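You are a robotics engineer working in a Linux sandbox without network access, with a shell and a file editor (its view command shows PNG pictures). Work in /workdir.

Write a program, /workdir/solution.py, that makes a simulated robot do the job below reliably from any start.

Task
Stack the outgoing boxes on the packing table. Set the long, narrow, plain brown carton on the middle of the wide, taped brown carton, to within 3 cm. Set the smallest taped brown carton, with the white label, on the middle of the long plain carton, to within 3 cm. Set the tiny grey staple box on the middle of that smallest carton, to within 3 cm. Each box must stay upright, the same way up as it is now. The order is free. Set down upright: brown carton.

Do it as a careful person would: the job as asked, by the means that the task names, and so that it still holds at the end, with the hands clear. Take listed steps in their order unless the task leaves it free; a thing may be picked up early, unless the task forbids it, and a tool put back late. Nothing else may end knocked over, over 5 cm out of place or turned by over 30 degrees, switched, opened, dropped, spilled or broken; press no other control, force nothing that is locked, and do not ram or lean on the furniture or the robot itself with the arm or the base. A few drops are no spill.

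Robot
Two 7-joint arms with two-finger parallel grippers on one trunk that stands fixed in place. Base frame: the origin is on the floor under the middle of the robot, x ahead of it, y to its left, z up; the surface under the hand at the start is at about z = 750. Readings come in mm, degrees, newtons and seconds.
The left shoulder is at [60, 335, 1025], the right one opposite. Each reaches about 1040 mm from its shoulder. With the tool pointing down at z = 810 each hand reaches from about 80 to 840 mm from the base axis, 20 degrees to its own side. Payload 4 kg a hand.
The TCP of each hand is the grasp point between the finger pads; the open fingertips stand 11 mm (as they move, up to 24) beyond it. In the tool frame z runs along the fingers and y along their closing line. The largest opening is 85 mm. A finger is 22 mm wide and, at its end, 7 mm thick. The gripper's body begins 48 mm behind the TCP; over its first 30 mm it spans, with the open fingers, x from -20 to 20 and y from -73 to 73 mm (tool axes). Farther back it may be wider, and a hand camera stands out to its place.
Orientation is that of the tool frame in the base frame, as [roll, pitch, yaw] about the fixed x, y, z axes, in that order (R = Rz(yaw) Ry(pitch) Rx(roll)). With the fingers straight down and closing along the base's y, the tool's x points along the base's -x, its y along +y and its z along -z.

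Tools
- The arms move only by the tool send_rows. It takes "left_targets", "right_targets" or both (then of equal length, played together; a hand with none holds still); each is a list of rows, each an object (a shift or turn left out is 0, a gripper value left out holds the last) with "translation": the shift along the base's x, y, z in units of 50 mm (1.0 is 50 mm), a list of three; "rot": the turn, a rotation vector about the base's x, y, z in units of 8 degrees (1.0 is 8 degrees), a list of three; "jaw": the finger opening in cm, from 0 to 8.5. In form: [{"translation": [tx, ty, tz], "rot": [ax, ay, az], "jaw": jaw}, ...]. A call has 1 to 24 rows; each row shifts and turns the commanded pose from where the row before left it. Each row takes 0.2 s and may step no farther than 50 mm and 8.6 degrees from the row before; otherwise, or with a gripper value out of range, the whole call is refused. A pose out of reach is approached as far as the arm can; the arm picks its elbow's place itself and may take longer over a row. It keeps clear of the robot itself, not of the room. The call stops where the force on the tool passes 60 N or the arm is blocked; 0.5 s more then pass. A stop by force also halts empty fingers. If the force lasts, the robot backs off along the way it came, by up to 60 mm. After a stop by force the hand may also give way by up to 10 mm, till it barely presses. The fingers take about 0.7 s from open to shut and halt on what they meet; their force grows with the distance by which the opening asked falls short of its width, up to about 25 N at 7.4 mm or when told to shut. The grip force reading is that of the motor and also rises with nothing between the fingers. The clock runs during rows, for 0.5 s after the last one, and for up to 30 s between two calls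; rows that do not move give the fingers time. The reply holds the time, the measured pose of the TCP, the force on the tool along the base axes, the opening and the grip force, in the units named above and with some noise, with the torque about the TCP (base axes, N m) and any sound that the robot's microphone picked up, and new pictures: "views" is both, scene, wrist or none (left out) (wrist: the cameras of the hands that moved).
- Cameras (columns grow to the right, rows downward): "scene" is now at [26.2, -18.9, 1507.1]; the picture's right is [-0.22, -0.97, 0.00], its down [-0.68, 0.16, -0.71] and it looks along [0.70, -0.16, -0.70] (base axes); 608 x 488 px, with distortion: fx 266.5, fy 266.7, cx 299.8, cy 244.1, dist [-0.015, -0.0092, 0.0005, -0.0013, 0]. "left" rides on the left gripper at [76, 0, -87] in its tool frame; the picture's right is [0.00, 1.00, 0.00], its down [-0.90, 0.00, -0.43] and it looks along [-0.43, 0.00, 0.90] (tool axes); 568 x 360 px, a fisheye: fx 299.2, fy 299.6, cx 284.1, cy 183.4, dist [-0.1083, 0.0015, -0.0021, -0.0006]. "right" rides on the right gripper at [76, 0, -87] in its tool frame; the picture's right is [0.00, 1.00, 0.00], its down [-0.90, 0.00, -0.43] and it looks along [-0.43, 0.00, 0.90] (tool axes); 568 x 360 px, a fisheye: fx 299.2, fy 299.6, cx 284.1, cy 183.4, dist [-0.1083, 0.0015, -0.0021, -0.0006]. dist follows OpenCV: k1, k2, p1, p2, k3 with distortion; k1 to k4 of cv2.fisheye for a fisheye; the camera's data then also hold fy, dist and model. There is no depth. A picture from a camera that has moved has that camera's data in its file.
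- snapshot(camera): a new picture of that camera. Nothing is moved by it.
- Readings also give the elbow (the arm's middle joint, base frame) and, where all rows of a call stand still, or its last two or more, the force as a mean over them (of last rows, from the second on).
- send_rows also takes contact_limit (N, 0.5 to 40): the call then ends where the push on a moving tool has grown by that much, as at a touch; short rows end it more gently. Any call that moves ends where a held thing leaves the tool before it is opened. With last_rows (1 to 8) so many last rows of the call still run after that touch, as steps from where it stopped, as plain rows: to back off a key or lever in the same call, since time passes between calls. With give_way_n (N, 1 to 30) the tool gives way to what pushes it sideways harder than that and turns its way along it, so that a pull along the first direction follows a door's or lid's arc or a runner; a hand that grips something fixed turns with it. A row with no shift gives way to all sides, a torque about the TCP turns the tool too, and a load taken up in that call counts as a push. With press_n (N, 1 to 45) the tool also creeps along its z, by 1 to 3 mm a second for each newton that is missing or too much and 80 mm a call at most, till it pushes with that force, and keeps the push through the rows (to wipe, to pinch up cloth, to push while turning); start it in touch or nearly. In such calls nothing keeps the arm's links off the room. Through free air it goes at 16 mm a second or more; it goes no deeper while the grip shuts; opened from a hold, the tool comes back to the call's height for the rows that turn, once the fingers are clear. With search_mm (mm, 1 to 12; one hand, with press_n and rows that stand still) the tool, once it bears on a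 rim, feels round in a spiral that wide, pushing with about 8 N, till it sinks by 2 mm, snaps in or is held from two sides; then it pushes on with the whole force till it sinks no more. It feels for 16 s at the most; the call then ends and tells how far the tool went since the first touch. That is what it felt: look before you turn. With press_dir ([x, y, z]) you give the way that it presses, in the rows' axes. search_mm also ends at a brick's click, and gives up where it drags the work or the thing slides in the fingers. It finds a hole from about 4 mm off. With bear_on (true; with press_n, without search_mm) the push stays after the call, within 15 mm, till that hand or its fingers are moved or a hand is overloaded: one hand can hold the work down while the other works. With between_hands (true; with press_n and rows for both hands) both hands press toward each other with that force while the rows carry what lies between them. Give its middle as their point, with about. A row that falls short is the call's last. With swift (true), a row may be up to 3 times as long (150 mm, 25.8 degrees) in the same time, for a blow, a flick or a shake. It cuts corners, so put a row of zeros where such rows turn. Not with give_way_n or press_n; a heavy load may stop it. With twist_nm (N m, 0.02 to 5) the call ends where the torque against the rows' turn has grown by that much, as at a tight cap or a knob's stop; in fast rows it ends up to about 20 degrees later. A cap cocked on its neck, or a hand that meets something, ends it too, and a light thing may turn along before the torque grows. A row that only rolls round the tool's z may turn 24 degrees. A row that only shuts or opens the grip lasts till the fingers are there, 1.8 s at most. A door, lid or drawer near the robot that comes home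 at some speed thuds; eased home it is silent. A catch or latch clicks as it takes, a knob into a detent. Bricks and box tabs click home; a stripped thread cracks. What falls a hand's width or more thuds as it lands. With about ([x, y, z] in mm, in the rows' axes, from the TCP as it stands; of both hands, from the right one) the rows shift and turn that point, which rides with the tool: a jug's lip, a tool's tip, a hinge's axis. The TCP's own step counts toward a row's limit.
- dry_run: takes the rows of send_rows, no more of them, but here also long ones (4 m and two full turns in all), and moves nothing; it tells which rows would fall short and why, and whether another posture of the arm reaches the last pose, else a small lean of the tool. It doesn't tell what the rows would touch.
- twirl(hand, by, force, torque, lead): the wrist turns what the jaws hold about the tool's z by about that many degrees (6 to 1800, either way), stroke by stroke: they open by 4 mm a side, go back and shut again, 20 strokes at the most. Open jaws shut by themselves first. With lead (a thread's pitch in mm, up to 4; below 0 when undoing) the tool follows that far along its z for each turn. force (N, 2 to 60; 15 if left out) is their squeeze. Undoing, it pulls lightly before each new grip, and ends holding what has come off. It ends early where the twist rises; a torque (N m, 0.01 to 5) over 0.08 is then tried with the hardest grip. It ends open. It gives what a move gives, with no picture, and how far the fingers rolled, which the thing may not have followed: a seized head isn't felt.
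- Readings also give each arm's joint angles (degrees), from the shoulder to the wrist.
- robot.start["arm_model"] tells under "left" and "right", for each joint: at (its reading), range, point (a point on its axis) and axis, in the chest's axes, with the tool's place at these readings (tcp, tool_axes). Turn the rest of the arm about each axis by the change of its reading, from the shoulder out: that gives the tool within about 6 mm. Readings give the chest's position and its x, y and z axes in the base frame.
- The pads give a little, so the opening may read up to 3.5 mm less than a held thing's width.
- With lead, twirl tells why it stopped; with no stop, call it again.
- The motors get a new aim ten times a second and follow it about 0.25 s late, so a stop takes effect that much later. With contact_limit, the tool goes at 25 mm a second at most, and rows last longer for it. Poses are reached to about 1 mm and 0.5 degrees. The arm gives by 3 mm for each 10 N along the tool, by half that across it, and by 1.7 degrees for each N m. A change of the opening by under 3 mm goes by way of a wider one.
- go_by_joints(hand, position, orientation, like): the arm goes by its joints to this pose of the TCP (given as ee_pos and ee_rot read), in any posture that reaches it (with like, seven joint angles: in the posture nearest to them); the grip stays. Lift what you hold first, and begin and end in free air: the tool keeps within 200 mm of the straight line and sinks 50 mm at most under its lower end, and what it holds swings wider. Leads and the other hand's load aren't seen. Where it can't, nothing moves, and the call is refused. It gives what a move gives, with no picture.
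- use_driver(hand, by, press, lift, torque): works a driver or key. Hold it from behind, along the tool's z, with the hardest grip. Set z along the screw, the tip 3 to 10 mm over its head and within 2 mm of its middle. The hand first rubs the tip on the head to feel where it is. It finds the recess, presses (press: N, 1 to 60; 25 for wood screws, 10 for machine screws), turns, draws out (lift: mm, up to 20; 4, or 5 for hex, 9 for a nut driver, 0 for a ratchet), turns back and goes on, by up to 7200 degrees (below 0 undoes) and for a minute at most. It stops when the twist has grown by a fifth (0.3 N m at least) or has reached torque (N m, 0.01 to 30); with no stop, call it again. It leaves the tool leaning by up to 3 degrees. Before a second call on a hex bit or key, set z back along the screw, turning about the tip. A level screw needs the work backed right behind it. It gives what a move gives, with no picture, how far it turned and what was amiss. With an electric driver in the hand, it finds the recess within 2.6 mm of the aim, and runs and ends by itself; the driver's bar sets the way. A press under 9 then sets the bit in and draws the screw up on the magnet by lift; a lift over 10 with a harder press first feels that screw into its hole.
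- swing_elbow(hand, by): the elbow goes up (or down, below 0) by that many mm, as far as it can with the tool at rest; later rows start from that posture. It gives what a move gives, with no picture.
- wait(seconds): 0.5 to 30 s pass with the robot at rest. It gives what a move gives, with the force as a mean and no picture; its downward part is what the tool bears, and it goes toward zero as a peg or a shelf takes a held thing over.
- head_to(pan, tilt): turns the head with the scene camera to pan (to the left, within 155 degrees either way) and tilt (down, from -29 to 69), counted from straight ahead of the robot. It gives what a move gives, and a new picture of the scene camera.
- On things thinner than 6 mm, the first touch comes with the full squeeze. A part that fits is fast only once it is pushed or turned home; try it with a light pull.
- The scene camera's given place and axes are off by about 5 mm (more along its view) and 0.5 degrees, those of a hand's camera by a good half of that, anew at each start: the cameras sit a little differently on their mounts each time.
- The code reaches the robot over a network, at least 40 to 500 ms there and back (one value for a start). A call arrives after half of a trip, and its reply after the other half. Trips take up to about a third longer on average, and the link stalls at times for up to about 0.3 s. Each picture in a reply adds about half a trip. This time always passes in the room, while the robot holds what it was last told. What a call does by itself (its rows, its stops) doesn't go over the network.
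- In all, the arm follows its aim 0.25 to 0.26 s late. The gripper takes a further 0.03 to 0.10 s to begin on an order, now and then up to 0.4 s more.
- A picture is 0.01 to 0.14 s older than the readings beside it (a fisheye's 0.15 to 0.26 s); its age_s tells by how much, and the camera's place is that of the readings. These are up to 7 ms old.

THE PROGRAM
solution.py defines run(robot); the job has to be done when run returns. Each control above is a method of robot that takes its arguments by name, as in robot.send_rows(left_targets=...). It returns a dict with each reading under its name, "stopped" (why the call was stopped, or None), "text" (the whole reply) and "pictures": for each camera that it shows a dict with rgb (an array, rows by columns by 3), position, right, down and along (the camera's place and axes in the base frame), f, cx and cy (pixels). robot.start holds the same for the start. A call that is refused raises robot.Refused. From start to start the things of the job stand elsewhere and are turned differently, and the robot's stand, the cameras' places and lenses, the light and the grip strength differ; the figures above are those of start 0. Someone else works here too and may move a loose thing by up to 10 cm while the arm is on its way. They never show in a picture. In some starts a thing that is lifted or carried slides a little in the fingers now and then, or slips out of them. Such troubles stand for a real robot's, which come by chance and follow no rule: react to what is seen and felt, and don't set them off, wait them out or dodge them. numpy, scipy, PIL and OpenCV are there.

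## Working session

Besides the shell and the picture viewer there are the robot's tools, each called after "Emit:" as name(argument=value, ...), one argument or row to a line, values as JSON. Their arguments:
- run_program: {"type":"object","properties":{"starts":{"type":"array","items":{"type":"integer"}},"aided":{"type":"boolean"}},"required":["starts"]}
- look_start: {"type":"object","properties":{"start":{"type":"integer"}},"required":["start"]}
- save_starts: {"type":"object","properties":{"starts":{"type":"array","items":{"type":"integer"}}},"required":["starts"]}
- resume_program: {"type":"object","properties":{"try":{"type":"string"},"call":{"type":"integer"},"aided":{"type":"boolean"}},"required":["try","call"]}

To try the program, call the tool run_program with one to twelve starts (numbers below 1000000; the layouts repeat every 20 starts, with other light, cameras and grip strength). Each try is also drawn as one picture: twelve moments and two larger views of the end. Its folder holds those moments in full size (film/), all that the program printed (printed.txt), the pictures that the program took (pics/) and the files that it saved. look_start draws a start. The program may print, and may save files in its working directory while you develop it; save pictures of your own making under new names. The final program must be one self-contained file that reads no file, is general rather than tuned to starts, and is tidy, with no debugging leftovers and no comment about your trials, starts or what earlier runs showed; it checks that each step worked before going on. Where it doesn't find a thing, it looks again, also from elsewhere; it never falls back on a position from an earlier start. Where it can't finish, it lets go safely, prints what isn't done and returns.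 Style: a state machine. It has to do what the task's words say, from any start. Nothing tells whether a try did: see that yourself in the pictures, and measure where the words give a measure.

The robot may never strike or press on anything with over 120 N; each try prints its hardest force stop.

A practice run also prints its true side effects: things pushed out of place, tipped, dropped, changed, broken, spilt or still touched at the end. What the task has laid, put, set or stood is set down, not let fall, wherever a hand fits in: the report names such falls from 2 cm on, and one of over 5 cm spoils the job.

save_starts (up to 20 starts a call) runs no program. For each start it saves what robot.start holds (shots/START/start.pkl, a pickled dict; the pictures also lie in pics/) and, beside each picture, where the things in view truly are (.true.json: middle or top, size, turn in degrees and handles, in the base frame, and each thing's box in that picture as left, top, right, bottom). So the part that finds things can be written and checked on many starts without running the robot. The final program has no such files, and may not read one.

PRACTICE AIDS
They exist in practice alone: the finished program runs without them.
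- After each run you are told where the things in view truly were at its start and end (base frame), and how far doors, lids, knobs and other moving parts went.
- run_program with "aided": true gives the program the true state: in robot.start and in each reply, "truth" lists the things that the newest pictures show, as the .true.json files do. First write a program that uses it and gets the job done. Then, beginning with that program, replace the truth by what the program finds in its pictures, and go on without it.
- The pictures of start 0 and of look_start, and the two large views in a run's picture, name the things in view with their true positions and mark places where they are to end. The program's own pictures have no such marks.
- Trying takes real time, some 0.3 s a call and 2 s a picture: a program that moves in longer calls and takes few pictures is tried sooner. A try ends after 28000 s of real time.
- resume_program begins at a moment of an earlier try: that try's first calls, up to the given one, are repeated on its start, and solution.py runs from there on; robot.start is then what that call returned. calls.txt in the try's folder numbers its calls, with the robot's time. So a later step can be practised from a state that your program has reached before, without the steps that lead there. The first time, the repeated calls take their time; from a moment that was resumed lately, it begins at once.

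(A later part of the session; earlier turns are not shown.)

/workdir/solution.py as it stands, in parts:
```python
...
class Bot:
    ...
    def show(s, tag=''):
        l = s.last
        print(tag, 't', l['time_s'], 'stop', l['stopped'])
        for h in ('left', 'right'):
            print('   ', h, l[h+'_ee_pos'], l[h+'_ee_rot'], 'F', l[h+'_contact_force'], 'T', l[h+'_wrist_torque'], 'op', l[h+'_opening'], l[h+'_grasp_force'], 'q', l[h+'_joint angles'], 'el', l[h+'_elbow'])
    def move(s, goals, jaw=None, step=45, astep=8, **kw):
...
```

View /workdir/pics/w.png

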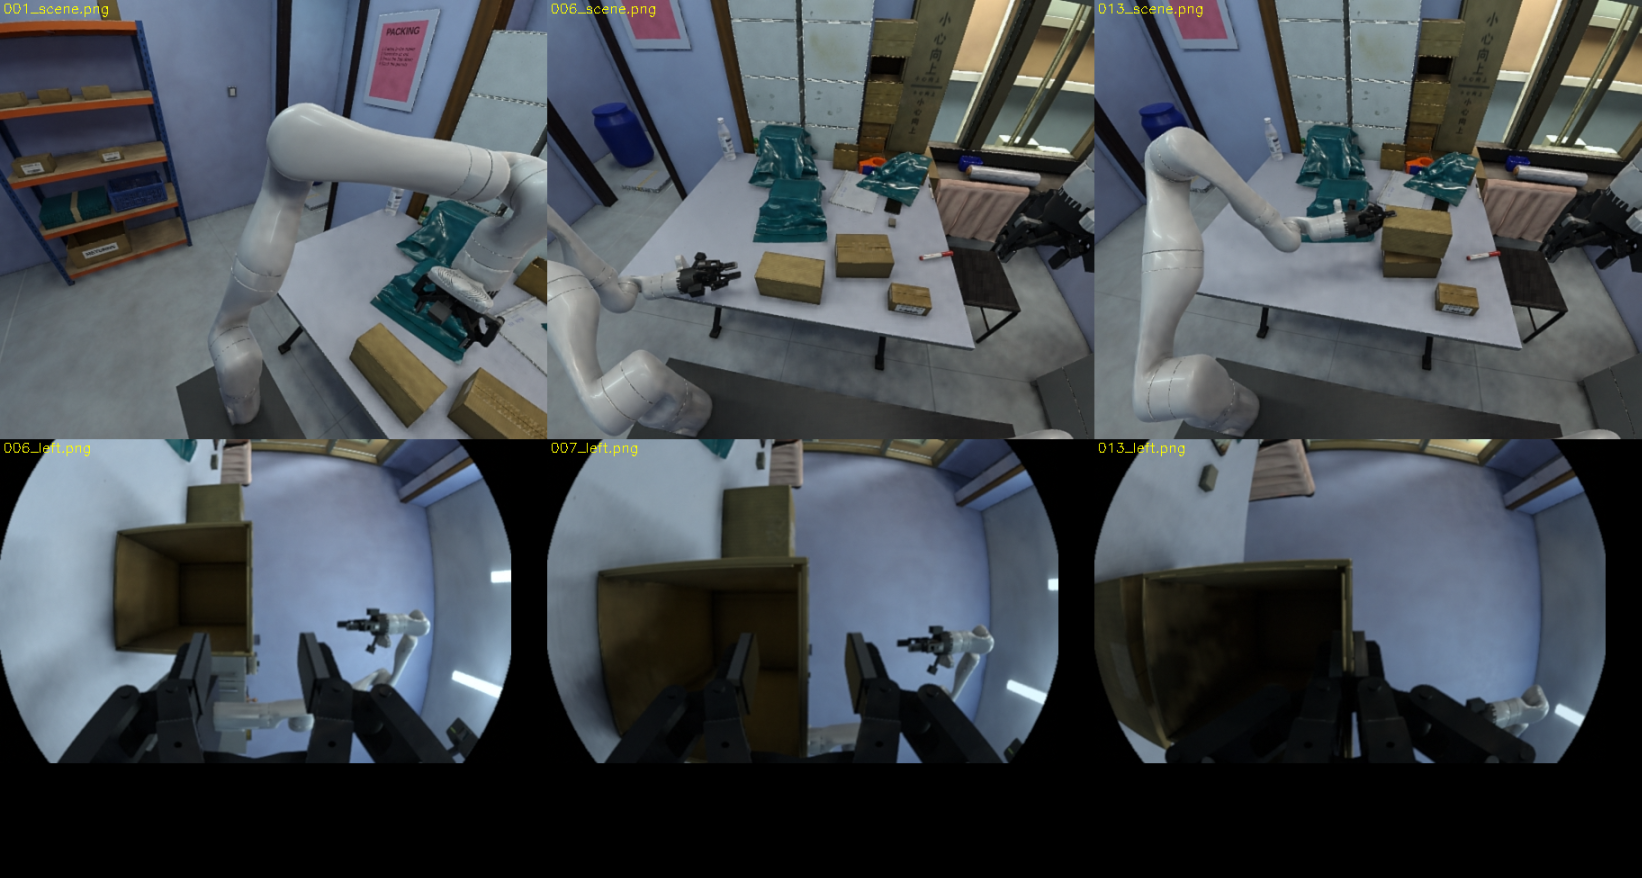

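```bash
cd /workdir; cat > dev/a_geometry.py <<'E'
"""Stack the outgoing boxes: long carton on wide carton, small carton on that, staple box on top."""

from dataclasses import dataclass, replace

import cv2
import numpy as np
from scipy.spatial.transform import Rotation

TABLE = 750.0
UP = np.array([0.0, 0.0, 1.0])
HANDS = ("left", "right")
SIZES = {
    "wide": (190.0, 130.0, 95.0),
    "long": (205.0, 100.0, 114.0),
    "small": (120.0, 70.0, 60.0),
    "staple": (40.0, 30.0, 18.0),
}
WALL = 3.0
CORNERS = np.array([[x, y, z] for x in (-1, 1) for y in (-1, 1) for z in (-1, 1)], float)


# ---------------------------------------------------------------- geometry

def turn(axis, degrees):
    """Rotation matrix (or a batch of them) about a unit axis."""
    return Rotation.from_rotvec(np.multiply.outer(np.radians(degrees), axis)).as_matrix()


def turn_between(start, end):
    """Rotation vector, in radians, that takes one orientation to another."""
    return Rotation.from_matrix(end @ np.swapaxes(start, -1, -2)).as_rotvec()


def unit(vector):
    return vector / np.maximum(np.linalg.norm(vector, axis=-1, keepdims=True), 1e-9)


def apply(rot, vector):
    return (rot @ np.asarray(vector, float)[..., None])[..., 0]


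def tool_axes(closing, pointing):
    """Tool orientation from its closing line and the direction of its fingers."""
    return np.stack([np.cross(closing, pointing), closing, pointing], axis=-1)


@dataclass
class Box:
    """A box in the base frame. The long carton's open end is at its own -x."""
    name: str
    pos: np.ndarray
    rot: np.ndarray

    @property
    def half(self):
        return np.array(SIZES[self.name]) / 2

    @property
    def half_height(self):
        return float(np.abs(self.rot[2]) @ self.half)

    @property
    def top(self):
        return self.pos[2] + self.half_height

    @property
    def foot(self):
        return self.pos[2] - self.half_height

    @property
    def yaw(self):
        return float(np.degrees(np.arctan2(self.rot[1, 0], self.rot[0, 0])))

    def distance(self, points):
        """Signed distance of points from the box's surface."""
        over = np.abs((points - self.pos) @ self.rot) - self.half
        return np.linalg.norm(np.maximum(over, 0), axis=-1) + np.minimum(over.max(-1), 0)

E
cat > dev/b_arm.py <<'E'

# ---------------------------------------------------------------- arm model

def tip_reach(opening):
    """How far the fingertips stand beyond the TCP at this opening."""
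    return 24.3 - 0.0025 * (opening - 12.0) ** 2


FINGER_BALLS = 12


def hand_balls(opening):
    """Balls (x, y, z, radius) in the tool frame that fill the hand; the fingertips come first."""
    tip, side = tip_reach(opening), opening / 2
    balls = [(x, s * (side + 4), tip - z, 4) for s in (-1, 1) for x in (-7, 7) for z in (4, 16, 28)]
    for s in (-1, 1):
        balls += [(0, s * (side + 12), tip - 44, 15), (0, s * (side + 14), tip - 64, 18),
                  (0, s * (38 + side * 0.4), -72, 20), (0, s * 15, -70, 23), (55, s * 28, -160, 25)]
    balls += [(0, 0, -105, 42), (82, 0, -100, 25), (55, 0, -115, 22)]
    balls += [(0, 0, z, 47) for z in (-140, -180, -220, -265, -310)]
    return np.array(balls, float)


class Arm:
    """Kinematics of one arm, for whole batches of postures."""

    def __init__(self, model, chest, chest_axes):
        axes = np.array(chest_axes, float)
        self.at = np.array(model["at"], float)
        self.low, self.high = np.array(model["range"], float).T
        self.points = np.array(model["point"]) @ axes + chest
        self.axes = unit(np.array(model["axis"]) @ axes)
        self.tcp = np.array(model["tcp"]) @ axes + chest
        self.tool = Rotation.from_matrix((np.array(model["tool_axes"]) @ axes).T).as_matrix()
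        self.shoulder = self.points[1]

    def forward(self, joints):
        """TCP positions, tool orientations, and every joint's point and axis."""
        joints = np.atleast_2d(joints)
        rot, shift = np.tile(np.eye(3), (len(joints), 1, 1)), np.zeros((len(joints), 3))
        points, axes = np.empty((2, len(joints), 7, 3))
        for j in range(7):
            points[:, j], axes[:, j] = rot @ self.points[j] + shift, rot @ self.axes[j]
            rot = rot @ turn(self.axes[j], joints[:, j] - self.at[j])
            shift = points[:, j] - rot @ self.points[j]
        return rot @ self.tcp + shift, rot @ self.tool, points, axes

    def solve(self, joints, pos, rot, rounds):
        """Least joint motion towards tool poses, as the robot moves; gives joints and miss in mm."""
        joints, lever = np.array(np.atleast_2d(joints), float), 300.0
        for _ in range(rounds):
            at, facing, points, axes = self.forward(joints)
            error = np.hstack([(pos - at) / lever, turn_between(facing, rot)])
            jac = np.concatenate([np.cross(axes, at[:, None] - points) / lever, axes], axis=2)
            normal = jac.transpose(0, 2, 1) @ jac + 1e-3 * np.eye(6)
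            step = (jac @ np.linalg.solve(normal, error[..., None]))[..., 0]
            joints += np.degrees(step / np.maximum(1, np.abs(step).max(1, keepdims=True) / 0.3))
        return joints, np.linalg.norm(error, axis=1) * lever

    def postures(self, pos, rot, swivel):
        """Elbow-up postures for tool poses, the upper arm swung sideways by about `swivel`."""
        reach = pos - 310 * rot[..., 2] - self.shoulder
        bearing = np.degrees(np.arctan2(reach[:, 1], reach[:, 0]))
        span = np.clip(np.linalg.norm(reach, axis=1), 200, 730)
        bend = np.arccos((span ** 2 - 421 ** 2 - 314 ** 2) / (2 * 421 * 314))
        rise = np.arcsin(np.clip(reach[:, 2] / span, -1, 1)) + np.arcsin(314 * np.sin(bend) / span)
        joints = np.zeros((len(pos), 7))
        joints[:, 0] = (bearing + swivel) * np.sign(self.axes[0, 2])
        joints[:, 1], joints[:, 3], joints[:, 5] = 90 - np.degrees(rise), np.degrees(bend), 60
        joints, miss = self.solve(joints, pos, rot, 30)
        return (joints + 180) % 360 - 180, miss

    def slack(self, joints):
        """Degrees left to the nearest joint limit, or to the stretched-out arm."""
        to_limit = np.minimum(joints - self.low, self.high - joints).min(1)
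        return np.minimum(to_limit, (joints[:, 3] - 12) / 2)

    def balls(self, joints, opening):
        """Centres and radii of balls that fill the hand and the arm."""
        pos, rot, points, _ = self.forward(joints)
        hand = hand_balls(opening)
        share = np.linspace(0, 1, 7)[:-1, None]
        limbs = [points[:, a, None] + share * (points[:, a + 2] - points[:, a])[:, None] for a in (1, 3)]
        centres = np.concatenate([pos[:, None] + hand[:, :3] @ rot.transpose(0, 2, 1), *limbs], axis=1)
        return centres, np.r_[hand[:, 3], np.full(2 * len(share), 52.0)]

E
cat > dev/t2.py <<'E'
import pickle,time
exec(open('dev/a_geometry.py').read()); exec(open('dev/b_arm.py').read())
np.set_printoptions(precision=0,suppress=True,linewidth=200)
d=pickle.load(open('shots/0/start.pkl','rb'))
A={h:Arm(d['arm_model'][h],d['chest position'],d['chest axes']) for h in HANDS}
for h,s in (('left',1),('right',-1)):
    a=A[h]
    for sw in (-30,0,30):
      for flip in (1,-1):
        R=tool_axes(np.array([0,flip*1.,0]),unit(np.array([0.4,0,-1.])))
        q,m=a.postures(np.array([[650,s*200.,1000]]),R[None],sw)
        print(h,sw,flip,R[:,0].round(1)*10,q,m,a.forward(q)[2][0,3])
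N=1000;t=time.time();a.postures(np.tile([650,-200,1000.],(N,1)),np.tile(R,(N,1,1)),0);print(time.time()-t)
E
python3 dev/t2.py
```

```text
left -30 1 [-9.  0. -4.] [[ -0.  30. -25.  82.  25.  52. 148.]] [0.] [ 271.  337. 1389.]
left -30 -1 [9. 0. 4.] [[ 25.  28.  16.  83.  -4.  49. -10.]] [0.] [ 244.  250. 1395.]
left 0 1 [-9.  0. -4.] [[ -6.  32. -35.  81.  32.  54. 143.]] [0.] [ 280.  358. 1382.]
left 0 -1 [9. 0. 4.] [[ 19.  28.   7.  82.   3.  49. -15.]] [0.] [ 248.  269. 1396.]
left 30 1 [-9.  0. -4.] [[  39.   31.   39.   83.  -21.   51. -178.]] [0.] [ 236.  196. 1383.]
left 30 -1 [9. 0. 4.] [[ 13.  28.  -3.  82.   9.  49. -20.]] [0.] [ 254.  290. 1396.]
right -30 1 [-9.  0. -4.] [[  39.   31.   39.   83.  -21.   51. -178.]] [0.] [ 235. -196. 1383.]
right -30 -1 [9. 0. 4.] [[ 13.  28.  -3.  82.   9.  49. -21.]] [0.] [ 254. -290. 1396.]
right 0 1 [-9.  0. -4.] [[ -6.  32. -35.  81.  32.  54. 143.]] [0.] [ 280. -358. 1382.]
right 0 -1 [9. 0. 4.] [[ 19.  28.   7.  82.   3.  49. -16.]] [0.] [ 248. -270. 1396.]
right 30 1 [-9.  0. -4.] [[ -0.  31. -25.  81.  25.  52. 148.]] [0.] [ 271. -338. 1388.]
right 30 -1 [9. 0. 4.] [[ 25.  28.  16.  83.  -4.  49. -11.]] [0.] [ 244. -250. 1395.]
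0.5158283710479736
```

```bash
cd /workdir; python3 - <<'E'
s=open('dev/b_arm.py').read()
s=s.replace("""        joints, miss = self.solve(joints, pos, rot, 30)
""","""        facing, _, axes = self.forward(joints)[1:]
        joints[:, 6] = np.degrees((turn_between(facing, rot) * axes[:, 6]).sum(1))
        joints, miss = self.solve(joints, pos, rot, 20)
""")
open('dev/b_arm.py','w').write(s)
E
cat > dev/d_plan.py <<'E'

# ---------------------------------------------------------------- planning

CARRY_GAP = 30.0


@dataclass
class Grasp:
    """A way to hold a box: the tool's pose in the box's own frame (or a batch of these)."""
    offset: np.ndarray
    axes: np.ndarray
    opening: float
    width: float
    standoff: float

    def tool_pose(self, pos, rot, back=0.0):
        facing = rot @ self.axes
        return pos + apply(rot, self.offset) - back * facing[..., 2], facing

    def box_pose(self, pos, rot):
        facing = rot @ np.swapaxes(self.axes, -1, -2)
        return pos - apply(facing, self.offset), facing

    def pick(self, index):
        width = np.broadcast_to(self.width, len(self.offset))
        return replace(self, offset=self.offset[index], axes=self.axes[index], width=width[index])


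def wall_grasps(box):
    """The long carton is wider than the jaws: pinch its top wall at the open end."""
    offsets, axes, costs = [], [], []
    for slant in range(-40, 41, 10):
        for closing in (UP, -UP):
            facing = tool_axes(closing, turn(UP, slant)[:, 0])
            offsets.append([16 - box.half[0], 0, box.half[2] - WALL / 2])
            axes.append(facing)
            costs.append(abs(slant) / 30 + facing[0, 0] * 2)
    return Grasp(np.array(offsets), np.array(axes), 42.0, WALL, 95.0), np.array(costs)


def top_grasps(box):
    """Grips from above across a box, the tool leaning about its closing line where reach needs it."""
    tiny = box.name == "staple"
    opening = 62.0 if tiny else 85.0
    offsets, axes, widths, costs = [], [], [], []
    for heading in (0, 90, 180, 270) if tiny else (90, 270):
        width = 2 * box.half[heading // 90 % 2]
        for skew in (0, -12, 12, -24, 24) if tiny else (0,):
            closing = turn(UP, heading + skew)[:, 0]
            for lean in range(-60, 61, 10) if tiny else range(-40, 41, 10):
                pointing = turn(closing, lean) @ -UP
                offset = UP * (box.half[2] - 18)
                if tiny:
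                    lowest = tip_reach(width) * -pointing[2] + 11 * abs(np.sin(np.radians(lean)))
                    offset = UP * (4 + lowest - box.half[2]) - 14 * pointing * [1, 1, 0]
                offsets.append(offset)
                axes.append(tool_axes(closing, pointing))
                widths.append(width)
                costs.append((lean / 30) ** 2 + abs(skew) / 6 + 0.3 * (heading % 180 == 0))
    grasps = Grasp(np.array(offsets), np.array(axes), opening, np.array(widths), 65.0 if tiny else 70.0)
    return grasps, np.array(costs)


class Planner:
    """Chooses grasps and paths for one arm by simulating it among the boxes and the other arm."""

    def __init__(self, arm, boxes, other_arm):
        self.arm, self.boxes, self.other_arm = arm, boxes, other_arm

    def strain(self, joints, opening, ignore=()):
        """0 for a comfortable posture, growing near limits and obstacles, infinite beyond them."""
        centres, radii = self.arm.balls(joints, opening)
        margin = np.where(np.arange(len(radii)) < FINGER_BALLS, 3.0, 0.0)
        gap = (centres[:, FINGER_BALLS:, 2] - radii[FINGER_BALLS:] - TABLE).min(1) + 10
        for box in self.boxes.values():
            if box.name not in ignore:
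                gap = np.minimum(gap, (box.distance(centres) - radii + margin).min(1))
        others, sizes = (part[..., FINGER_BALLS::2, :] for part in (self.other_arm[0], self.other_arm[1][:, None]))
        apart = np.linalg.norm(centres[:, FINGER_BALLS::2, None] - others, axis=-1)
        gap = np.minimum(gap, (apart - sizes[:, 0] - radii[FINGER_BALLS::2, None]).min((1, 2)) - 25)
        slack = self.arm.slack(joints)
        strain = (np.maximum(0, 16 - slack) / 6) ** 2 + (np.maximum(0, 35 - gap) / 12) ** 2
        return np.where((slack < 2) | (gap < 5), np.inf, strain)

    def follow(self, joints, pos, rot, opening, ignore=()):
        """Simulates straight moves of the tool; gives the end postures and the worst strain."""
        start, facing, _, _ = self.arm.forward(joints)
        swing = turn_between(facing, rot)
        length = max(np.linalg.norm(pos - start, axis=1).max() / 35, np.linalg.norm(swing, axis=1).max() / 0.2)
        worst = np.zeros(len(start))
        for share in np.linspace(0, 1, int(length) + 2)[1:]:
            between = Rotation.from_rotvec(swing * share).as_matrix() @ facing
            joints, miss = self.arm.solve(joints, start + (pos - start) * share, between, 3)
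            worst = np.maximum(worst, np.where(miss > 3, np.inf, self.strain(joints, opening, ignore)))
        return joints, worst

    def safe_height(self):
        """A height of the TCP at which the hand clears every box, even if it sinks on its way."""
        return max(box.top for box in self.boxes.values()) + 110

    def hover_pose(self, box, grasp):
        pos, rot = grasp.tool_pose(box.pos, box.rot, grasp.standoff)
        rise = np.maximum(self.safe_height() - pos[..., 2], 0)[..., None]
        return pos + rise * (UP - 0.5 * rot[..., 2] * -rot[..., 2:, 2] * [1, 1, 0]), rot

    def carry_foot(self, box, goal, riders):
        """The height at which the box's underside clears everything beside its way."""
        way = box.pos + np.linspace(0, 1, 30)[:, None] * (goal - box.pos)
        sweep = np.linalg.norm(box.half[:2]) + 15
        tops = [goal[2] - box.half[2]]
        for other in self.boxes.values():
            if other.name not in (box.name, *riders):
                if other.distance(way * [1, 1, 0] + UP * other.pos[2]).min() < sweep:
                    tops.append(other.top)
        return max(tops) + CARRY_GAP

    def carries(self, joints, box, grasp, goal, riders):
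        """For each posture holding the box: the cost and the yaw of its best way to the goal."""
        swings = np.arange(-165, 181, 15)
        count, ignore = len(joints), (box.name, *riders)
        height = self.carry_foot(box, goal, riders) + box.half[2]
        raised = np.r_[box.pos[:2], max(height, box.pos[2])]
        joints, cost = self.follow(joints, *grasp.tool_pose(raised, box.rot), grasp.opening, ignore)
        index = np.repeat(np.arange(count), len(swings))
        yaws = box.yaw + np.tile(swings, count)
        joints, cost, grasp = joints[index], cost[index], grasp.pick(index)
        for pos, back in ((np.r_[goal[:2], height], 0), (goal, 0), (goal, grasp.standoff)):
            joints, strain = self.follow(joints, *grasp.tool_pose(pos, turn(UP, yaws), back), grasp.opening, ignore)
            cost = np.maximum(cost, strain)
        cost = (cost + np.abs(yaws - box.yaw) / 120).reshape(count, -1)
        return cost.min(1), box.yaw + swings[cost.argmin(1)]

    def best_grasp(self, box, goal, riders):
        """The cheapest grasp that also reaches the goal: (cost, grasp, posture for hovering)."""
        grasps, costs = wall_grasps(box) if box.name == "long" else top_grasps(box)
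        ignore = (box.name, *riders)
        index = np.repeat(np.arange(len(costs)), 3)
        pos, rot = grasps.pick(index).tool_pose(box.pos, box.rot)
        near = np.linalg.norm(pos - 310 * rot[..., 2] - self.arm.shoulder, axis=1) < 733
        if not near.any():
            return np.inf, None, None
        index, swivel = index[near], np.tile([-25, 0, 25], len(costs))[near]
        joints, miss = self.arm.postures(pos[near], rot[near], swivel)
        strain = np.where(miss > 2, np.inf, self.strain(joints, grasps.opening, ignore))
        ranked = [i for i in np.argsort(strain + costs[index]) if np.isfinite(strain[i])]
        best = np.inf, None, None
        for first in range(0, min(len(ranked), 120), 24):
            chosen = ranked[first:first + 24]
            batch = grasps.pick(index[chosen])
            backed, entry = self.follow(joints[chosen], *batch.tool_pose(box.pos, box.rot, batch.standoff),
                                        batch.opening, ignore)
            hover, descent = self.follow(backed, *self.hover_pose(box, batch), batch.opening)
            total = (costs[index[chosen]] + np.maximum(np.maximum(strain[chosen], entry), descent)
                     + self.carries(joints[chosen], box, batch, goal, riders)[0])
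            if total.min() < best[0]:
                best = total.min(), batch.pick(total.argmin()), hover[total.argmin()]
            if best[0] < (strain + costs[index])[chosen[-1]] + 1.5:
                break
        return best

E
cat > dev/common.py <<'E'
import pickle,time,json,sys,os,glob
for f in ('a_geometry','b_arm','c_vision','d_plan'):
    if os.path.exists(f'/workdir/dev/{f}.py'): exec(compile(open(f'/workdir/dev/{f}.py').read(),f'/workdir/dev/{f}.py','exec'))
np.set_printoptions(precision=1,suppress=True,linewidth=200)
def truth_boxes(things):
    out={}
    for t in things:
        if 'size' not in t: continue
        k={205:'long',190:'wide',120:'small',40:'staple'}.get(int(max(t['size'])))
        if k: out[k]=Box(k,np.array(t['centre'],float),turn(UP,t['yaw']))
    return out
def start_truth(s):
    return truth_boxes(sum([json.load(open(f'/workdir/shots/{s}/pics/000_{c}.true.json'))['things'] for c in ('scene','left','right')],[]))
E
cat > dev/t3.py <<'E'
exec(open('dev/common.py').read())
d=pickle.load(open('shots/0/start.pkl','rb'))
A={h:Arm(d['arm_model'][h],d['chest position'],d['chest axes']) for h in HANDS}
home={}
for h,s in (('left',1),('right',-1)):
    z=unit(np.array([0.45,-s*0.35,-1.])); y=unit(np.cross([1,-s*0.8,0],z))
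    R=tool_axes(y,z)
    q,m=A[h].postures(np.array([[380,s*430.,1180]]),R[None],0); print(h,R[:,0],q,m)
    c,r=A[h].balls(q,85); home[h]=(c[0],r)
for s in range(20):
    B=start_truth(s); line=f'{s:2d}'
    for name,base,riders in (('staple','small',()),('long','wide',()),('small','long',('staple',))):
        goal=np.r_[B[base].pos[:2],B[base].top+B[name].half[2]]
        t=time.time()
        res={h:Planner(A[h],B,home['left' if h=='right' else 'right']).best_grasp(B[name],goal,riders) for h in HANDS}
        h=min(res,key=lambda h:res[h][0]); c,g,q=res[h]
        if g is None: line+=f' | {name} NONE'; continue
        p,R=g.tool_pose(B[name].pos,B[name].rot)
        P=Planner(A[h],B,home['left' if h=='right' else 'right'])
        qg=P.follow(q[None],p,R,60)[0]
        yaw=P.carries(qg,B[name],replace(g,offset=g.offset[None],axes=g.axes[None]),goal,riders)[1][0]
        line+=f' | {name} {h[0]} {res["left"][0]:.1f}/{res["right"][0]:.1f} lean {np.degrees(np.arccos(-R[2,2])):.0f} z {R[:2,2]} w {g.width:.0f} dyaw {yaw-B[name].yaw:.0f} t{time.time()-t:.1f}'
        B[name]=Box(name,goal,turn(UP,yaw))
    print(line)
E
python3 dev/t3.py
```

```text
left [-0.7  0.5 -0.5] [[-40.9  -5.    3.3  94.1 -29.1  86.8 -96.5]] [0.]
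right [-0.7 -0.5 -0.5] [[-40.8  -5.    3.2  94.2 -29.1  86.8 -96.6]] [0.]
 0 | staple r 10.5/3.9 lean 20 z [ 0.3 -0. ] w 30 dyaw -15 t3.7 | long l -0.0/inf lean 90 z [ 0.3 -0.9] w 3 dyaw 0 t2.9 | small r 1.9/0.0 lean 0 z [0. 0.] w 70 dyaw 0 t3.2
 1 | staple r 4.3/3.7 lean 20 z [ 0.3 -0.1] w 30 dyaw 0 t4.3 | long l -0.0/inf lean 90 z [ 0.3 -0.9] w 3 dyaw 0 t1.8 | small r inf/0.0 lean 0 z [0. 0.] w 70 dyaw 0 t1.6
 2 | staple l 5.2/6.4 lean 40 z [ 0.6 -0.3] w 30 dyaw 0 t6.2 | long l -0.0/inf lean 90 z [ 0.3 -0.9] w 3 dyaw 0 t1.8 | small r inf/0.0 lean 0 z [0. 0.] w 70 dyaw 0 t1.8
 3 | staple r 4.9/4.6 lean 30 z [0.4 0.3] w 30 dyaw 30 t5.9 | long l -0.0/inf lean 90 z [ 0.3 -0.9] w 3 dyaw 0 t2.7 | small r 0.8/0.0 lean 0 z [0. 0.] w 70 dyaw 0 t3.2
 4 | staple r 6.2/5.5 lean 30 z [ 0.5 -0. ] w 40 dyaw -60 t4.1 | long l -0.0/inf lean 90 z [ 0.3 -0.9] w 3 dyaw 0 t3.0 | small r 1.6/0.0 lean 0 z [0. 0.] w 70 dyaw 0 t3.3
 5 | staple l 4.5/4.6 lean 30 z [ 0.2 -0.5] w 30 dyaw 0 t5.7 | long l -0.0/inf lean 90 z [ 0.3 -0.9] w 3 dyaw 0 t2.5 | small r 1.8/0.0 lean 0 z [0. 0.] w 70 dyaw 0 t2.4
 6 | staple r 5.8/3.7 lean 20 z [0.3 0.2] w 30 dyaw 0 t5.4 | long l 0.0/inf lean 90 z [ 0.5 -0.9] w 3 dyaw 0 t1.8 | small r 2.2/0.3 lean 10 z [0.  0.2] w 70 dyaw -15 t2.6
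 7 | staple l 4.2/4.4 lean 20 z [ 0.1 -0.3] w 30 dyaw 0 t5.4 | long l -0.0/inf lean 90 z [ 0.3 -0.9] w 3 dyaw 0 t2.4 | small r 2.1/0.1 lean 10 z [0.  0.2] w 70 dyaw 0 t2.2
 8 | staple l 3.7/4.0 lean 20 z [0.3 0. ] w 30 dyaw 0 t4.9 | long l -0.0/inf lean 90 z [ 0.3 -0.9] w 3 dyaw 0 t3.4 | small r 5.4/5.1 lean 10 z [ 0.  -0.2] w 70 dyaw 0 t3.5
 9 | staple r 10.0/8.9 lean 10 z [ 0.2 -0.1] w 30 dyaw 0 t9.2 | long l -0.0/inf lean 90 z [ 0.3 -0.9] w 3 dyaw 0 t2.3 | small r 1.1/0.1 lean 10 z [0.  0.2] w 70 dyaw 0 t3.0
10 | staple l 4.0/6.6 lean 10 z [0.2 0. ] w 30 dyaw -15 t2.8 | long l 0.1/inf lean 90 z [ 0.5 -0.9] w 3 dyaw -15 t1.8 | small r inf/0.0 lean 0 z [0. 0.] w 70 dyaw 0 t1.5
11 | staple r 5.2/4.3 lean 30 z [ 0.5 -0.2] w 30 dyaw 0 t3.8 | long l -0.0/inf lean 90 z [ 0.3 -0.9] w 3 dyaw 0 t2.5 | small r inf/0.0 lean 0 z [0. 0.] w 70 dyaw 0 t1.0
12 | staple l 3.7/4.6 lean 20 z [ 0.1 -0.3] w 30 dyaw 0 t4.8 | long l -0.0/inf lean 90 z [ 0.3 -0.9] w 3 dyaw 0 t2.2 | small r 0.1/0.0 lean 0 z [0. 0.] w 70 dyaw 0 t2.5
13 | staple l 4.2/5.6 lean 10 z [ 0.1 -0.1] w 40 dyaw 0 t4.6 | long l -0.0/inf lean 90 z [ 0.3 -0.9] w 3 dyaw 0 t3.1 | small r 1.7/0.3 lean 10 z [0.  0.2] w 70 dyaw -15 t4.8
14 | staple r 12.5/11.4 lean 30 z [0.4 0.3] w 30 dyaw 0 t3.1 | long l 0.0/inf lean 90 z [ 0.5 -0.9] w 3 dyaw 0 t3.1 | small r inf/0.6 lean 10 z [0.  0.2] w 70 dyaw -45 t2.7
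15 | staple r 13.5/5.9 lean 40 z [0.3 0.6] w 30 dyaw 0 t2.0 | long l 0.0/inf lean 90 z [ 0.5 -0.9] w 3 dyaw 0 t2.3 | small r 0.8/0.6 lean 10 z [0.  0.2] w 70 dyaw -45 t2.1
16 | staple r 9.2/5.9 lean 40 z [0.6 0.3] w 40 dyaw 15 t2.7 | long l 0.0/inf lean 90 z [ 0.5 -0.9] w 3 dyaw 0 t2.3 | small r inf/0.2 lean 10 z [0.  0.2] w 70 dyaw 0 t1.5
17 | staple r 25.9/6.2 lean 10 z [0.2 0.1] w 30 dyaw 0 t1.1 | long l -0.0/inf lean 90 z [ 0.3 -0.9] w 3 dyaw 0 t2.4 | small r inf/0.0 lean 0 z [0. 0.] w 70 dyaw 0 t1.4
18 | staple r 5.9/4.1 lean 10 z [0.2 0. ] w 40 dyaw 0 t7.3 | long l 0.1/inf lean 90 z [ 0.3 -0.9] w 3 dyaw -15 t2.6 | small r 1.6/0.0 lean 0 z [0. 0.] w 70 dyaw 0 t2.4
19 | staple r 11.4/5.6 lean 20 z [ 0.3 -0.2] w 30 dyaw 0 t1.9 | long l 0.0/inf lean 90 z [ 0.5 -0.9] w 3 dyaw 0 t2.6 | small r 0.5/0.3 lean 10 z [0.  0.2] w 70 dyaw -15 t3.0
```

```bash
cd /workdir; python3 - <<'E'
s=open('dev/d_plan.py').read()
s=s.replace("""        gap = (centres[:, FINGER_BALLS:, 2] - radii[FINGER_BALLS:] - TABLE).min(1) + 10
""","""        gap = 3 * (centres[:, FINGER_BALLS:, 2] - radii[FINGER_BALLS:] - TABLE).min(1) - 10
""")
open('dev/d_plan.py','w').write(s)
E
cat > dev/e_hand.py <<'E'

# ---------------------------------------------------------------- moving

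class Hand:
    """One arm of the real robot. All hands share one dict of the newest readings."""

    def __init__(self, robot, side, readings):
        self.robot, self.side, self.readings = robot, side, readings
        self.arm = Arm(readings["arm_model"][side], readings["chest position"], readings["chest axes"])
        self.aim = self.pose

    @property
    def pose(self):
        rot = Rotation.from_euler("xyz", self.readings[f"{self.side}_ee_rot"], degrees=True)
        return np.array(self.readings[f"{self.side}_ee_pos"], float), rot.as_matrix()

    @property
    def joints(self):
        return np.array([self.readings[f"{self.side}_joint angles"]], float)

    @property
    def opening(self):
        return float(self.readings[f"{self.side}_opening"])

    def balls(self):
        centres, radii = self.arm.balls(self.joints, self.opening)
        return centres[0], radii

    def is_at(self, pos, rot, within=6.0):
        at, facing = self.pose
        return np.linalg.norm(at - pos) < within and np.linalg.norm(turn_between(facing, rot)) < within / 100

    def send(self, rows, **options):
        self.readings.update(self.robot.send_rows(**{f"{self.side}_targets": rows}, **options))
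        return self.readings["stopped"]

    def glide(self, pos, rot=None, step=40.0, **options):
        """Moves the tool straight, easing in and out; tells whether it arrived without a stop."""
        start, facing = self.aim
        rot = facing if rot is None else rot
        shift, swing = pos - start, np.degrees(turn_between(facing, rot))
        count = int(max(np.linalg.norm(shift) / step, np.linalg.norm(swing) / min(step / 4, 8))) + 1
        for parts in [count // 22 + 1]:
            shares = np.r_[0.3, np.ones(-(-count // parts)), 0.3]
            rows = [{"translation": (shift * share / 50).tolist(), "rot": (swing * share / 8).tolist()}
                    for share in shares / shares.sum() / parts]
            stopped = any(self.send(rows, **options) for _ in range(parts))
        arrived = not stopped and self.is_at(pos, rot)
        self.aim = (pos, rot) if arrived else self.pose
        return arrived

    def swing(self, pos, rot, joints):
        """Goes through free air to a pose, in the posture nearest to the given one."""
        angles = Rotation.from_matrix(rot).as_euler("xyz", degrees=True)
        try:
            self.readings.update(self.robot.go_by_joints(
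                hand=self.side, position=pos.tolist(), orientation=angles.tolist(), like=joints.tolist()))
        except self.robot.Refused as error:
            print("REFUSED", error)
            return False
        arrived = self.is_at(pos, rot)
        self.aim = (pos, rot) if arrived else self.pose
        return arrived

    def jaws(self, opening):
        self.send([{"jaw": opening / 10}])

E
cat > dev/f_aided.py <<'E'

import pickle
def truth_boxes(things):
    out={}
    for t in things:
        if 'size' not in t: continue
        k={205:'long',190:'wide',120:'small',40:'staple'}.get(int(max(t['size'])))
        if k: out[k]=Box(k,np.array(t['centre'],float),turn(UP,t['yaw']))
    return out

def lookout(arm):
    s = np.sign(arm.shoulder[1])
    heading = np.array([0.75, -s * 0.66, 0])
    pointing = unit(heading * 1.1 - UP)
    rot = tool_axes(unit(np.cross(pointing, heading)), pointing)
    pos = np.array([440, s * 390.0, 1190])
    return pos, rot, arm.postures(pos[None], rot[None], s * 20)[0][0]

class Job:
    def __init__(self, robot):
        self.robot = robot
        self.r = dict(robot.start)
        self.hands = {s: Hand(robot, s, self.r) for s in HANDS}
        self.boxes = {}
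        self.log = []
        self.n = 0
    def note(self, tag, h=None):
        l = self.r
        s = ''
        if h: s = ' '.join(str(l[h.side + k]) for k in ('_ee_pos', '_contact_force', '_opening', '_grasp_force'))
        tr = ['%s%s y%.0f t%s' % (t['name'][:4] + str(int(t['size'][0])), t['centre'], t['yaw'], t['tilt']) for t in l.get('truth', []) if 'size' in t and t['size'][0] != 135]
        tr2 = [t for t in tr if t not in getattr(self, 'seen', [])]
        self.seen = getattr(self, 'seen', []) + tr2
        print('%5.1f' % l['time_s'], tag, s, (l['stopped'] or '')[:150], tr2)
    def look(self, tag, cams=('scene', 'left', 'right')):
        pics = {}; truth = []
        for c in cams:
            rep = self.robot.snapshot(camera=c)
            pics.update(rep['pictures']); truth += rep['truth']
        self.boxes.update(truth_boxes(truth))
        self.r['truth'] = truth
        d = {k: v for k, v in self.r.items() if k not in ('pictures', 'text')}
        for p in pics.values():
            p['png'] = cv2.imencode('.png', p['rgb'])[1]; del p['rgb']
        d['pictures'] = pics; d['tag'] = tag
        pickle.dump(d, open('look_%02d.pkl' % self.n, 'wb')); self.n += 1
        self.note('look ' + tag)
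    def planner(self, h):
        o = self.hands['left' if h.side == 'right' else 'right']
        return Planner(h.arm, self.boxes, o.balls())
    def home(self, h):
        p, R = h.pose
        z = max([b.top for b in self.boxes.values()] + [900]) + 110
        if p[2] < z: h.glide(p + (z - p[2]) * (UP - 0.5 * R[:, 2] * -R[2, 2] * [1, 1, 0]))
        ok = h.swing(*lookout(h.arm)); self.note('home %s' % ok, h)
    def move(self, name, base, riders):
        B = self.boxes
        goal = lambda: np.r_[B[base].pos[:2], B[base].top + B[name].half[2]]
        res = {s: self.planner(h).best_grasp(B[name], goal(), riders) for s, h in self.hands.items()}
        s = min(res, key=lambda s: res[s][0]); h = self.hands[s]; cost, g, q = res[s]
        print('plan', name, s, cost)
        ok = h.swing(*self.planner(h).hover_pose(B[name], g), q); self.note('hover %s' % ok, h)
        h.jaws(g.opening)
        was = B[name].pos
        self.look('hover ' + name)
        if np.linalg.norm(was - B[name].pos) > 10: return h
        ok = h.glide(*g.tool_pose(B[name].pos, B[name].rot, g.standoff)); self.note('near %s' % ok, h)
        self.look('near ' + name)
        if np.linalg.norm(was - B[name].pos) > 10: return h
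        ok = h.glide(*g.tool_pose(B[name].pos, B[name].rot), step=12, contact_limit=5); self.note('in %s' % ok, h)
        if not ok:
            h.glide(*g.tool_pose(B[name].pos, B[name].rot, g.standoff)); return h
        h.jaws(0); self.note('shut', h)
        gb = replace(g, offset=g.offset[None], axes=g.axes[None])
        P = self.planner(h)
        c, yaw = P.carries(h.joints, B[name], gb, goal(), riders); yaw = yaw[0]
        height = P.carry_foot(B[name], goal(), riders) + B[name].half[2]
        def lost():
            if h.opening < g.width - 5 or h.opening < 1:
                print('LOST'); self.look('lost ' + name); h.jaws(g.opening); return True
        ok = h.glide(*g.tool_pose(np.r_[B[name].pos[:2], height], B[name].rot), step=25); self.note('lift %s' % ok, h)
        if lost(): return h
        self.look('lifted ' + name)
        ok = h.glide(*g.tool_pose(np.r_[goal()[:2], height], turn(UP, yaw)), step=25); self.note('over %s' % ok, h)
        if lost(): return h
        was = B[base].pos
        self.look('over ' + name)
        if np.linalg.norm(was - B[base].pos) > 5:
            ok = h.glide(*g.tool_pose(np.r_[goal()[:2], height], turn(UP, yaw)), step=25); self.note('over %s' % ok, h)
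        ok = h.glide(*g.tool_pose(goal() - 8 * UP, turn(UP, yaw)), step=4, contact_limit=2.5); self.note('down %s' % ok, h)
        h.jaws(g.opening)
        p, R = h.pose
        h.glide(p - g.standoff * R[:, 2], step=20); self.note('out', h)
        return h
    def on(self, a, b):
        a, b = self.boxes[a], self.boxes[b]
        return abs(a.foot - b.top) < 8 and np.linalg.norm(a.pos[:2] - b.pos[:2]) < 20
    def run(self):
        self.r.update(self.robot.head_to(pan=0, tilt=50))
        for h in self.hands.values(): self.home(h)
        for i in range(7):
            self.look('survey')
            for name, base, riders in (('staple', 'small', ()), ('long', 'wide', ()), ('small', 'long', ('staple',))):
                if not self.on(name, base): break
            else:
                print('DONE'); return
            if any(t.get('tilt', 0) > 20 for t in self.r['truth']): print('TILTED'); return
            self.home(self.move(name, base, riders))

def run(robot):
    Job(robot).run()
E
cat dev/a_geometry.py dev/b_arm.py dev/d_plan.py dev/e_hand.py dev/f_aided.py > solution.py; python3 -c "
import solution as S,pickle
d=pickle.load(open('shots/0/start.pkl','rb'))
for h in S.HANDS:
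    a=S.Arm(d['arm_model'][h],d['chest position'],d['chest axes']); p,R,q=S.lookout(a); print(R.round(2),q.round(),a.forward(q)[2][0,[3,5]].round())
"
```

```text
[[ 0.51 -0.66  0.56]
 [-0.44 -0.75 -0.49]
 [ 0.74 -0.   -0.67]] [-53.  -2.  -8. 100. -48.  82.  95.] [[  47.  322. 1445.]
 [ 268.  541. 1398.]]
[[ 0.51  0.66  0.56]
 [ 0.44 -0.75  0.49]
 [ 0.74  0.   -0.67]] [-53.  -2.  -8. 100. -48.  82.  95.] [[  47. -322. 1445.]
 [ 268. -541. 1398.]]
```

Emit:
run_program(
  starts=[0,9,14],
  aided=true,
)

```text
start 0: the program ran to its end; ended at 151 s after 87 calls; force stops 0; side effects: none; picture: runs/004_start0/film.png
truly, at the start (base frame, mm): open carton middle [441.0, 166.0, 807.0], turned -90.0 degrees; labelled carton middle [581.0, -61.0, 797.0], turned 99.0 degrees; labelled carton middle [445.0, -218.0, 780.0], turned -90.0 degrees; staple box middle [814.0, -188.0, 759.0], turned 177.0 degrees; marker pen middle [660.0, -350.0, 759.0], turned -70.0 degrees
truly, at the end (base frame, mm): open carton middle [581.0, -62.0, 902.0], turned -90.0 degrees; labelled carton middle [581.0, -61.0, 797.0], turned 99.0 degrees; labelled carton middle [582.0, -61.0, 989.0], turned -90.0 degrees; staple box middle [581.0, -61.0, 1028.0], turned 162.0 degrees
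truly, parts that move: tape roll turns from 0 (shut) to 360 (open) degrees: 0 at the start, 0 to 0 on the way, 0 at the end
] 42.5 0.0  []
 75.1 shut [440.7, 252.3, 862.7] [0.1, 0.0, -0.3] 2.7 20.3  []
 77.5 lift True [441.5, 252.2, 986.8] [-0.1, 0.3, -0.6] 2.7 20.4  ['open205[442.0, 166.0, 931.0] y-90 t0']
 77.5 look lifted long   []
 82.0 over True [582.0, 24.8, 986.6] [-0.9, -0.3, -1.0] 2.7 20.0  ['open205[582.0, -62.0, 931.0] y-90 t0']
 82.0 look over long   ['open205[582.0, -61.0, 931.0] y-90 t0', 'open205[582.0, -61.0, 931.0] y-90 t0', 'open205[582.0, -61.0, 931.0] y-90 t0']
 86.0 down False [580.6, 24.2, 956.9] [-0.7, -0.4, -0.6] 2.7 20.1 stopped in row 11 (left hand): the force on the tool changed by as much as was asked; the commanded pose now lies on the row's line, as far along as t ['open205[581.0, -62.0, 902.0] y-90 t0']
 89.5 out [548.8, 114.6, 958.3] [0.3, 0.4, -0.1] 42.2 0.1  []
 94.5 home True [439.3, 390.6, 1189.7] [-0.5, -0.4, -0.1] 42.2 0.1  []
 94.5 look survey   []
plan small right 0.011613524230278458
109.8 hover True [445.1, -218.2, 1069.3] [-0.3, 0.2, 0.1] 62.2 0.1  []
110.9 look hover small   []
114.3 near True [445.3, -218.3, 861.5] [0.2, -0.1, 1.3] 84.8 0.1  []
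114.3 look near small   []
119.0 in True [444.8, -218.7, 791.9] [-0.2, 0.5, 0.3] 84.8 0.1  []
120.9 shut [445.6, -218.9, 792.5] [-0.5, -0.2, 3.1] 68.7 24.3  ['labe120[446.0, -218.0, 780.0] y-90 t0', 'stap40[445.0, -218.0, 819.0] y162 t0']
124.2 lift True [444.6, -219.0, 1031.8] [-0.8, 0.1, -1.4] 68.4 24.3  ['labe120[445.0, -218.0, 1019.0] y-90 t0', 'stap40[445.0, -218.0, 1058.0] y162 t0']
124.2 look lifted small   []
128.2 over True [580.4, -63.0, 1030.0] [0.4, 0.6, -1.1] 68.4 24.1  ['labe120[580.0, -62.0, 1017.0] y-90 t0', 'stap40[580.0, -62.0, 1056.0] y162 t0']
128.2 look over small   ['labe120[580.0, -62.0, 1018.0] y-90 t0', 'stap40[580.0, -62.0, 1057.0] y162 t0', 'labe120[580.0, -62.0, 1018.0] y-90 t0', 'stap40[580.0, -62.0, 1057.0] y162 t0', 'labe120[580.0, -62.0, 1018.0] y-90 t0', 'stap40[580.0, -62.0, 1057.0] y162 t0']
132.6 down False [581.6, -62.5, 1000.3] [-0.7, -0.3, 3.5] 68.9 24.2 stopped in row 12 (right hand): the force on the tool changed by as much as was asked; the commanded pose now lies on the row's line, as far along as  ['open205[581.0, -62.0, 901.0] y-90 t0', 'labe120[582.0, -61.0, 988.0] y-90 t0', 'stap40[581.0, -61.0, 1027.0] y162 t0']
136.1 out [580.5, -63.2, 1068.6] [0.3, 0.5, 1.0] 84.8 0.0  ['labe120[582.0, -61.0, 989.0] y-90 t0', 'stap40[581.0, -61.0, 1028.0] y162 t0']
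149.6 home True [440.4, -390.0, 1190.2] [0.0, 1.2, -0.5] 84.8 0.1  []
149.6 look survey   []
DONE

start 9: the program ran to its end; ended at 143 s after 87 calls; force stops 0; side effects: none; picture: runs/004_start9/film.png
truly, at the start (base frame, mm): open carton middle [484.0, 321.0, 807.0], turned -90.0 degrees; labelled carton middle [538.0, 57.0, 797.0], turned 91.0 degrees; labelled carton middle [510.0, -272.0, 780.0], turned -90.0 degrees; staple box middle [663.0, 10.0, 759.0], turned -21.0 degrees; marker pen middle [660.0, -350.0, 759.0], turned -70.0 degrees
truly, at the end (base frame, mm): open carton middle [540.0, 56.0, 902.0], turned -89.0 degrees; labelled carton middle [538.0, 57.0, 797.0], turned 91.0 degrees; labelled carton middle [540.0, 57.0, 989.0], turned -90.0 degrees; staple box middle [540.0, 57.0, 1028.0], turned -21.0 degrees
 ['stap40[509.0, -272.0, 819.0] y-21 t0']
 59.6 home True [439.7, -389.7, 1190.0] [0.4, 0.0, -0.7] 62.0 0.1  []
 59.6 look survey   []
plan long left -0.017373619984670685
 65.8 hover True [451.6, 497.3, 973.8] [-0.3, -0.6, -0.1] 85.2 0.0  []
 67.2 look hover long   []
 69.4 near True [451.3, 497.2, 862.0] [-0.7, -0.2, -0.1] 42.2 0.1  []
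 69.4 look near long   []
 74.3 in True [484.0, 407.3, 862.4] [0.0, 0.2, 0.1] 42.2 0.1  []
 75.5 shut [483.9, 407.2, 862.4] [0.1, 0.1, 1.1] 2.5 20.1  []
 77.7 lift True [484.6, 408.0, 986.7] [0.1, -0.3, -0.6] 2.5 20.9  ['open205[485.0, 322.0, 931.0] y-90 t0']
 77.7 look lifted long   ['open205[485.0, 322.0, 930.0] y-90 t0']
 81.3 over True [537.9, 142.6, 986.8] [-0.1, 0.3, -1.2] 2.5 20.4  ['open205[539.0, 56.0, 931.0] y-89 t0']
 81.3 look over long   []
 84.5 down False [538.6, 142.6, 957.3] [-0.1, 1.0, 0.4] 2.5 19.7 stopped in row 11 (left hand): the force on the tool changed by as much as was asked; the commanded pose now lies on the row's line, as far along as t ['open205[540.0, 56.0, 902.0] y-89 t0']
 87.7 out [506.4, 233.2, 958.0] [0.4, 0.4, -0.1] 42.0 0.1  []
 92.3 home True [439.7, 390.3, 1190.3] [-0.2, -0.1, 0.4] 42.0 0.0  []
 92.3 look survey   []
plan small right 0.1413592524183237
106.0 hover True [509.9, -301.8, 1069.3] [-0.3, 0.5, -0.8] 62.0 0.2  []
107.2 look hover small   []
109.9 near True [509.2, -283.6, 860.3] [0.5, 0.3, 0.5] 84.7 0.0  []
109.9 look near small   []
113.9 in True [510.0, -271.9, 792.4] [-0.1, 0.6, -0.2] 84.7 0.0  []
115.6 shut [509.9, -271.8, 793.2] [-0.6, 0.1, 2.4] 68.4 25.1  ['stap40[510.0, -272.0, 819.0] y-21 t0']
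118.7 lift True [510.1, -271.4, 1031.3] [0.5, -0.3, -0.6] 68.4 24.5  ['labe120[510.0, -271.0, 1018.0] y-90 t0', 'stap40[510.0, -271.0, 1057.0] y-21 t0']
118.7 look lifted small   []
123.0 over True [540.6, 56.3, 1031.1] [-0.7, 0.4, -1.7] 68.4 24.2  ['labe120[541.0, 56.0, 1015.0] y-90 t1', 'stap40[541.0, 56.0, 1054.0] y-21 t1']
123.0 look over small   []
125.9 down False [540.3, 56.3, 1005.4] [-1.2, 0.4, -0.9] 68.4 24.7 stopped in row 10 (right hand): the force on the tool changed by as much as was asked; the commanded pose now lies on the row's line, as far along as  ['labe120[540.0, 56.0, 989.0] y-90 t0', 'stap40[540.0, 56.0, 1028.0] y-21 t0']
128.7 out [541.1, 43.1, 1074.2] [0.2, 0.0, -0.2] 84.7 0.0  ['labe120[540.0, 57.0, 989.0] y-90 t0', 'stap40[540.0, 57.0, 1028.0] y-21 t0']
142.2 home True [439.6, -389.8, 1190.1] [0.7, 0.6, -0.4] 84.7 0.2  []
142.2 look survey   []
DONE

start 14: the program ran to its end; ended at 195 s after 115 calls; force stops 0; side effects: none; picture: runs/004_start14/film.png
truly, at the start (base frame, mm): open carton middle [625.0, 386.0, 807.0], turned -90.0 degrees; labelled carton middle [673.0, -98.0, 797.0], turned -172.0 degrees; labelled carton middle [557.0, -306.0, 780.0], turned -90.0 degrees; staple box middle [854.0, -33.0, 759.0], turned -150.0 degrees
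truly, at the end (base frame, mm): open carton middle [625.0, 386.0, 807.0], turned -90.0 degrees; labelled carton middle [677.0, -99.0, 797.0], turned -170.0 degrees; labelled carton middle [557.0, -306.0, 780.0], turned -90.0 degrees; staple box middle [854.0, -33.0, 759.0], turned -150.0 degrees
99.0] [-0.4, 0.5, 1.0] 62.5 0.1 stopped in row 6 (right hand): the force on the tool changed by as much as was asked; the commanded pose now lies on the row's line, as far along as t []
 90.0 home True [440.0, -389.7, 1190.3] [-0.2, -0.1, 0.5] 62.5 0.2  []
 90.0 look survey   []
plan staple right 11.697704901777142
 99.1 hover True [802.4, -78.9, 973.4] [0.0, -0.8, -0.4] 62.5 0.1  []
100.2 look hover staple   []
103.9 near True [824.1, -59.2, 836.7] [-0.7, -0.2, -0.1] 62.5 0.2  []
103.9 look near staple   []
108.7 in False [841.0, -44.1, 798.6] [0.4, 0.5, 2.1] 62.5 0.1 stopped in row 7 (right hand): the force on the tool changed by as much as was asked; the commanded pose now lies on the row's line, as far along as t ['labe190[676.0, -99.0, 797.0] y-171 t0']
117.0 home True [439.7, -390.1, 1189.8] [0.8, -0.2, 0.1] 62.5 0.2  []
117.0 look survey   []
plan staple right 12.283679552782779
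125.0 hover True [802.7, -79.2, 973.3] [0.0, -0.1, 0.2] 62.5 0.0  []
126.0 look hover staple   []
129.5 near True [825.5, -60.5, 836.5] [0.5, 0.7, -0.7] 62.5 0.1  []
129.5 look near staple   []
134.3 in False [840.6, -44.7, 799.2] [0.1, -0.3, 0.6] 62.5 0.1 stopped in row 6 (right hand): the force on the tool changed by as much as was asked; the commanded pose now lies on the row's line, as far along as t []
142.8 home True [439.8, -390.4, 1189.7] [-0.3, 0.1, 0.1] 62.5 0.0  []
142.8 look survey   []
plan staple right 12.283679552782779
151.3 hover True [802.4, -79.0, 973.4] [-0.1, -0.2, 0.6] 62.5 0.0  []
152.5 look hover staple   []
156.4 near True [825.3, -59.7, 834.8] [-0.1, -0.7, -0.3] 62.5 0.0  []
156.4 look near staple   []
161.2 in False [842.3, -44.4, 798.6] [0.5, 0.6, 0.8] 62.5 0.0 stopped in row 7 (right hand): the force on the tool changed by as much as was asked; the commanded pose now lies on the row's line, as far along as t ['labe190[677.0, -99.0, 797.0] y-170 t0']
169.4 home True [440.0, -390.1, 1190.5] [0.4, -0.6, 0.3] 62.5 0.0  []
169.4 look survey   []
plan staple right 12.589518441546725
177.0 hover True [802.5, -79.4, 974.2] [1.2, 0.5, 0.8] 62.5 0.0  []
178.1 look hover staple   []
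181.8 near True [824.8, -60.3, 833.6] [-0.1, 0.0, 0.5] 62.5 0.0  []
181.8 look near staple   []
186.5 in False [841.8, -42.9, 798.7] [0.8, 0.4, 1.3] 62.5 0.0 stopped in row 7 (right hand): the force on the tool changed by as much as was asked; the commanded pose now lies on the row's line, as far along as t []
194.8 home True [439.8, -390.3, 1189.8] [0.3, 0.1, 0.0] 62.5 0.1  []
```

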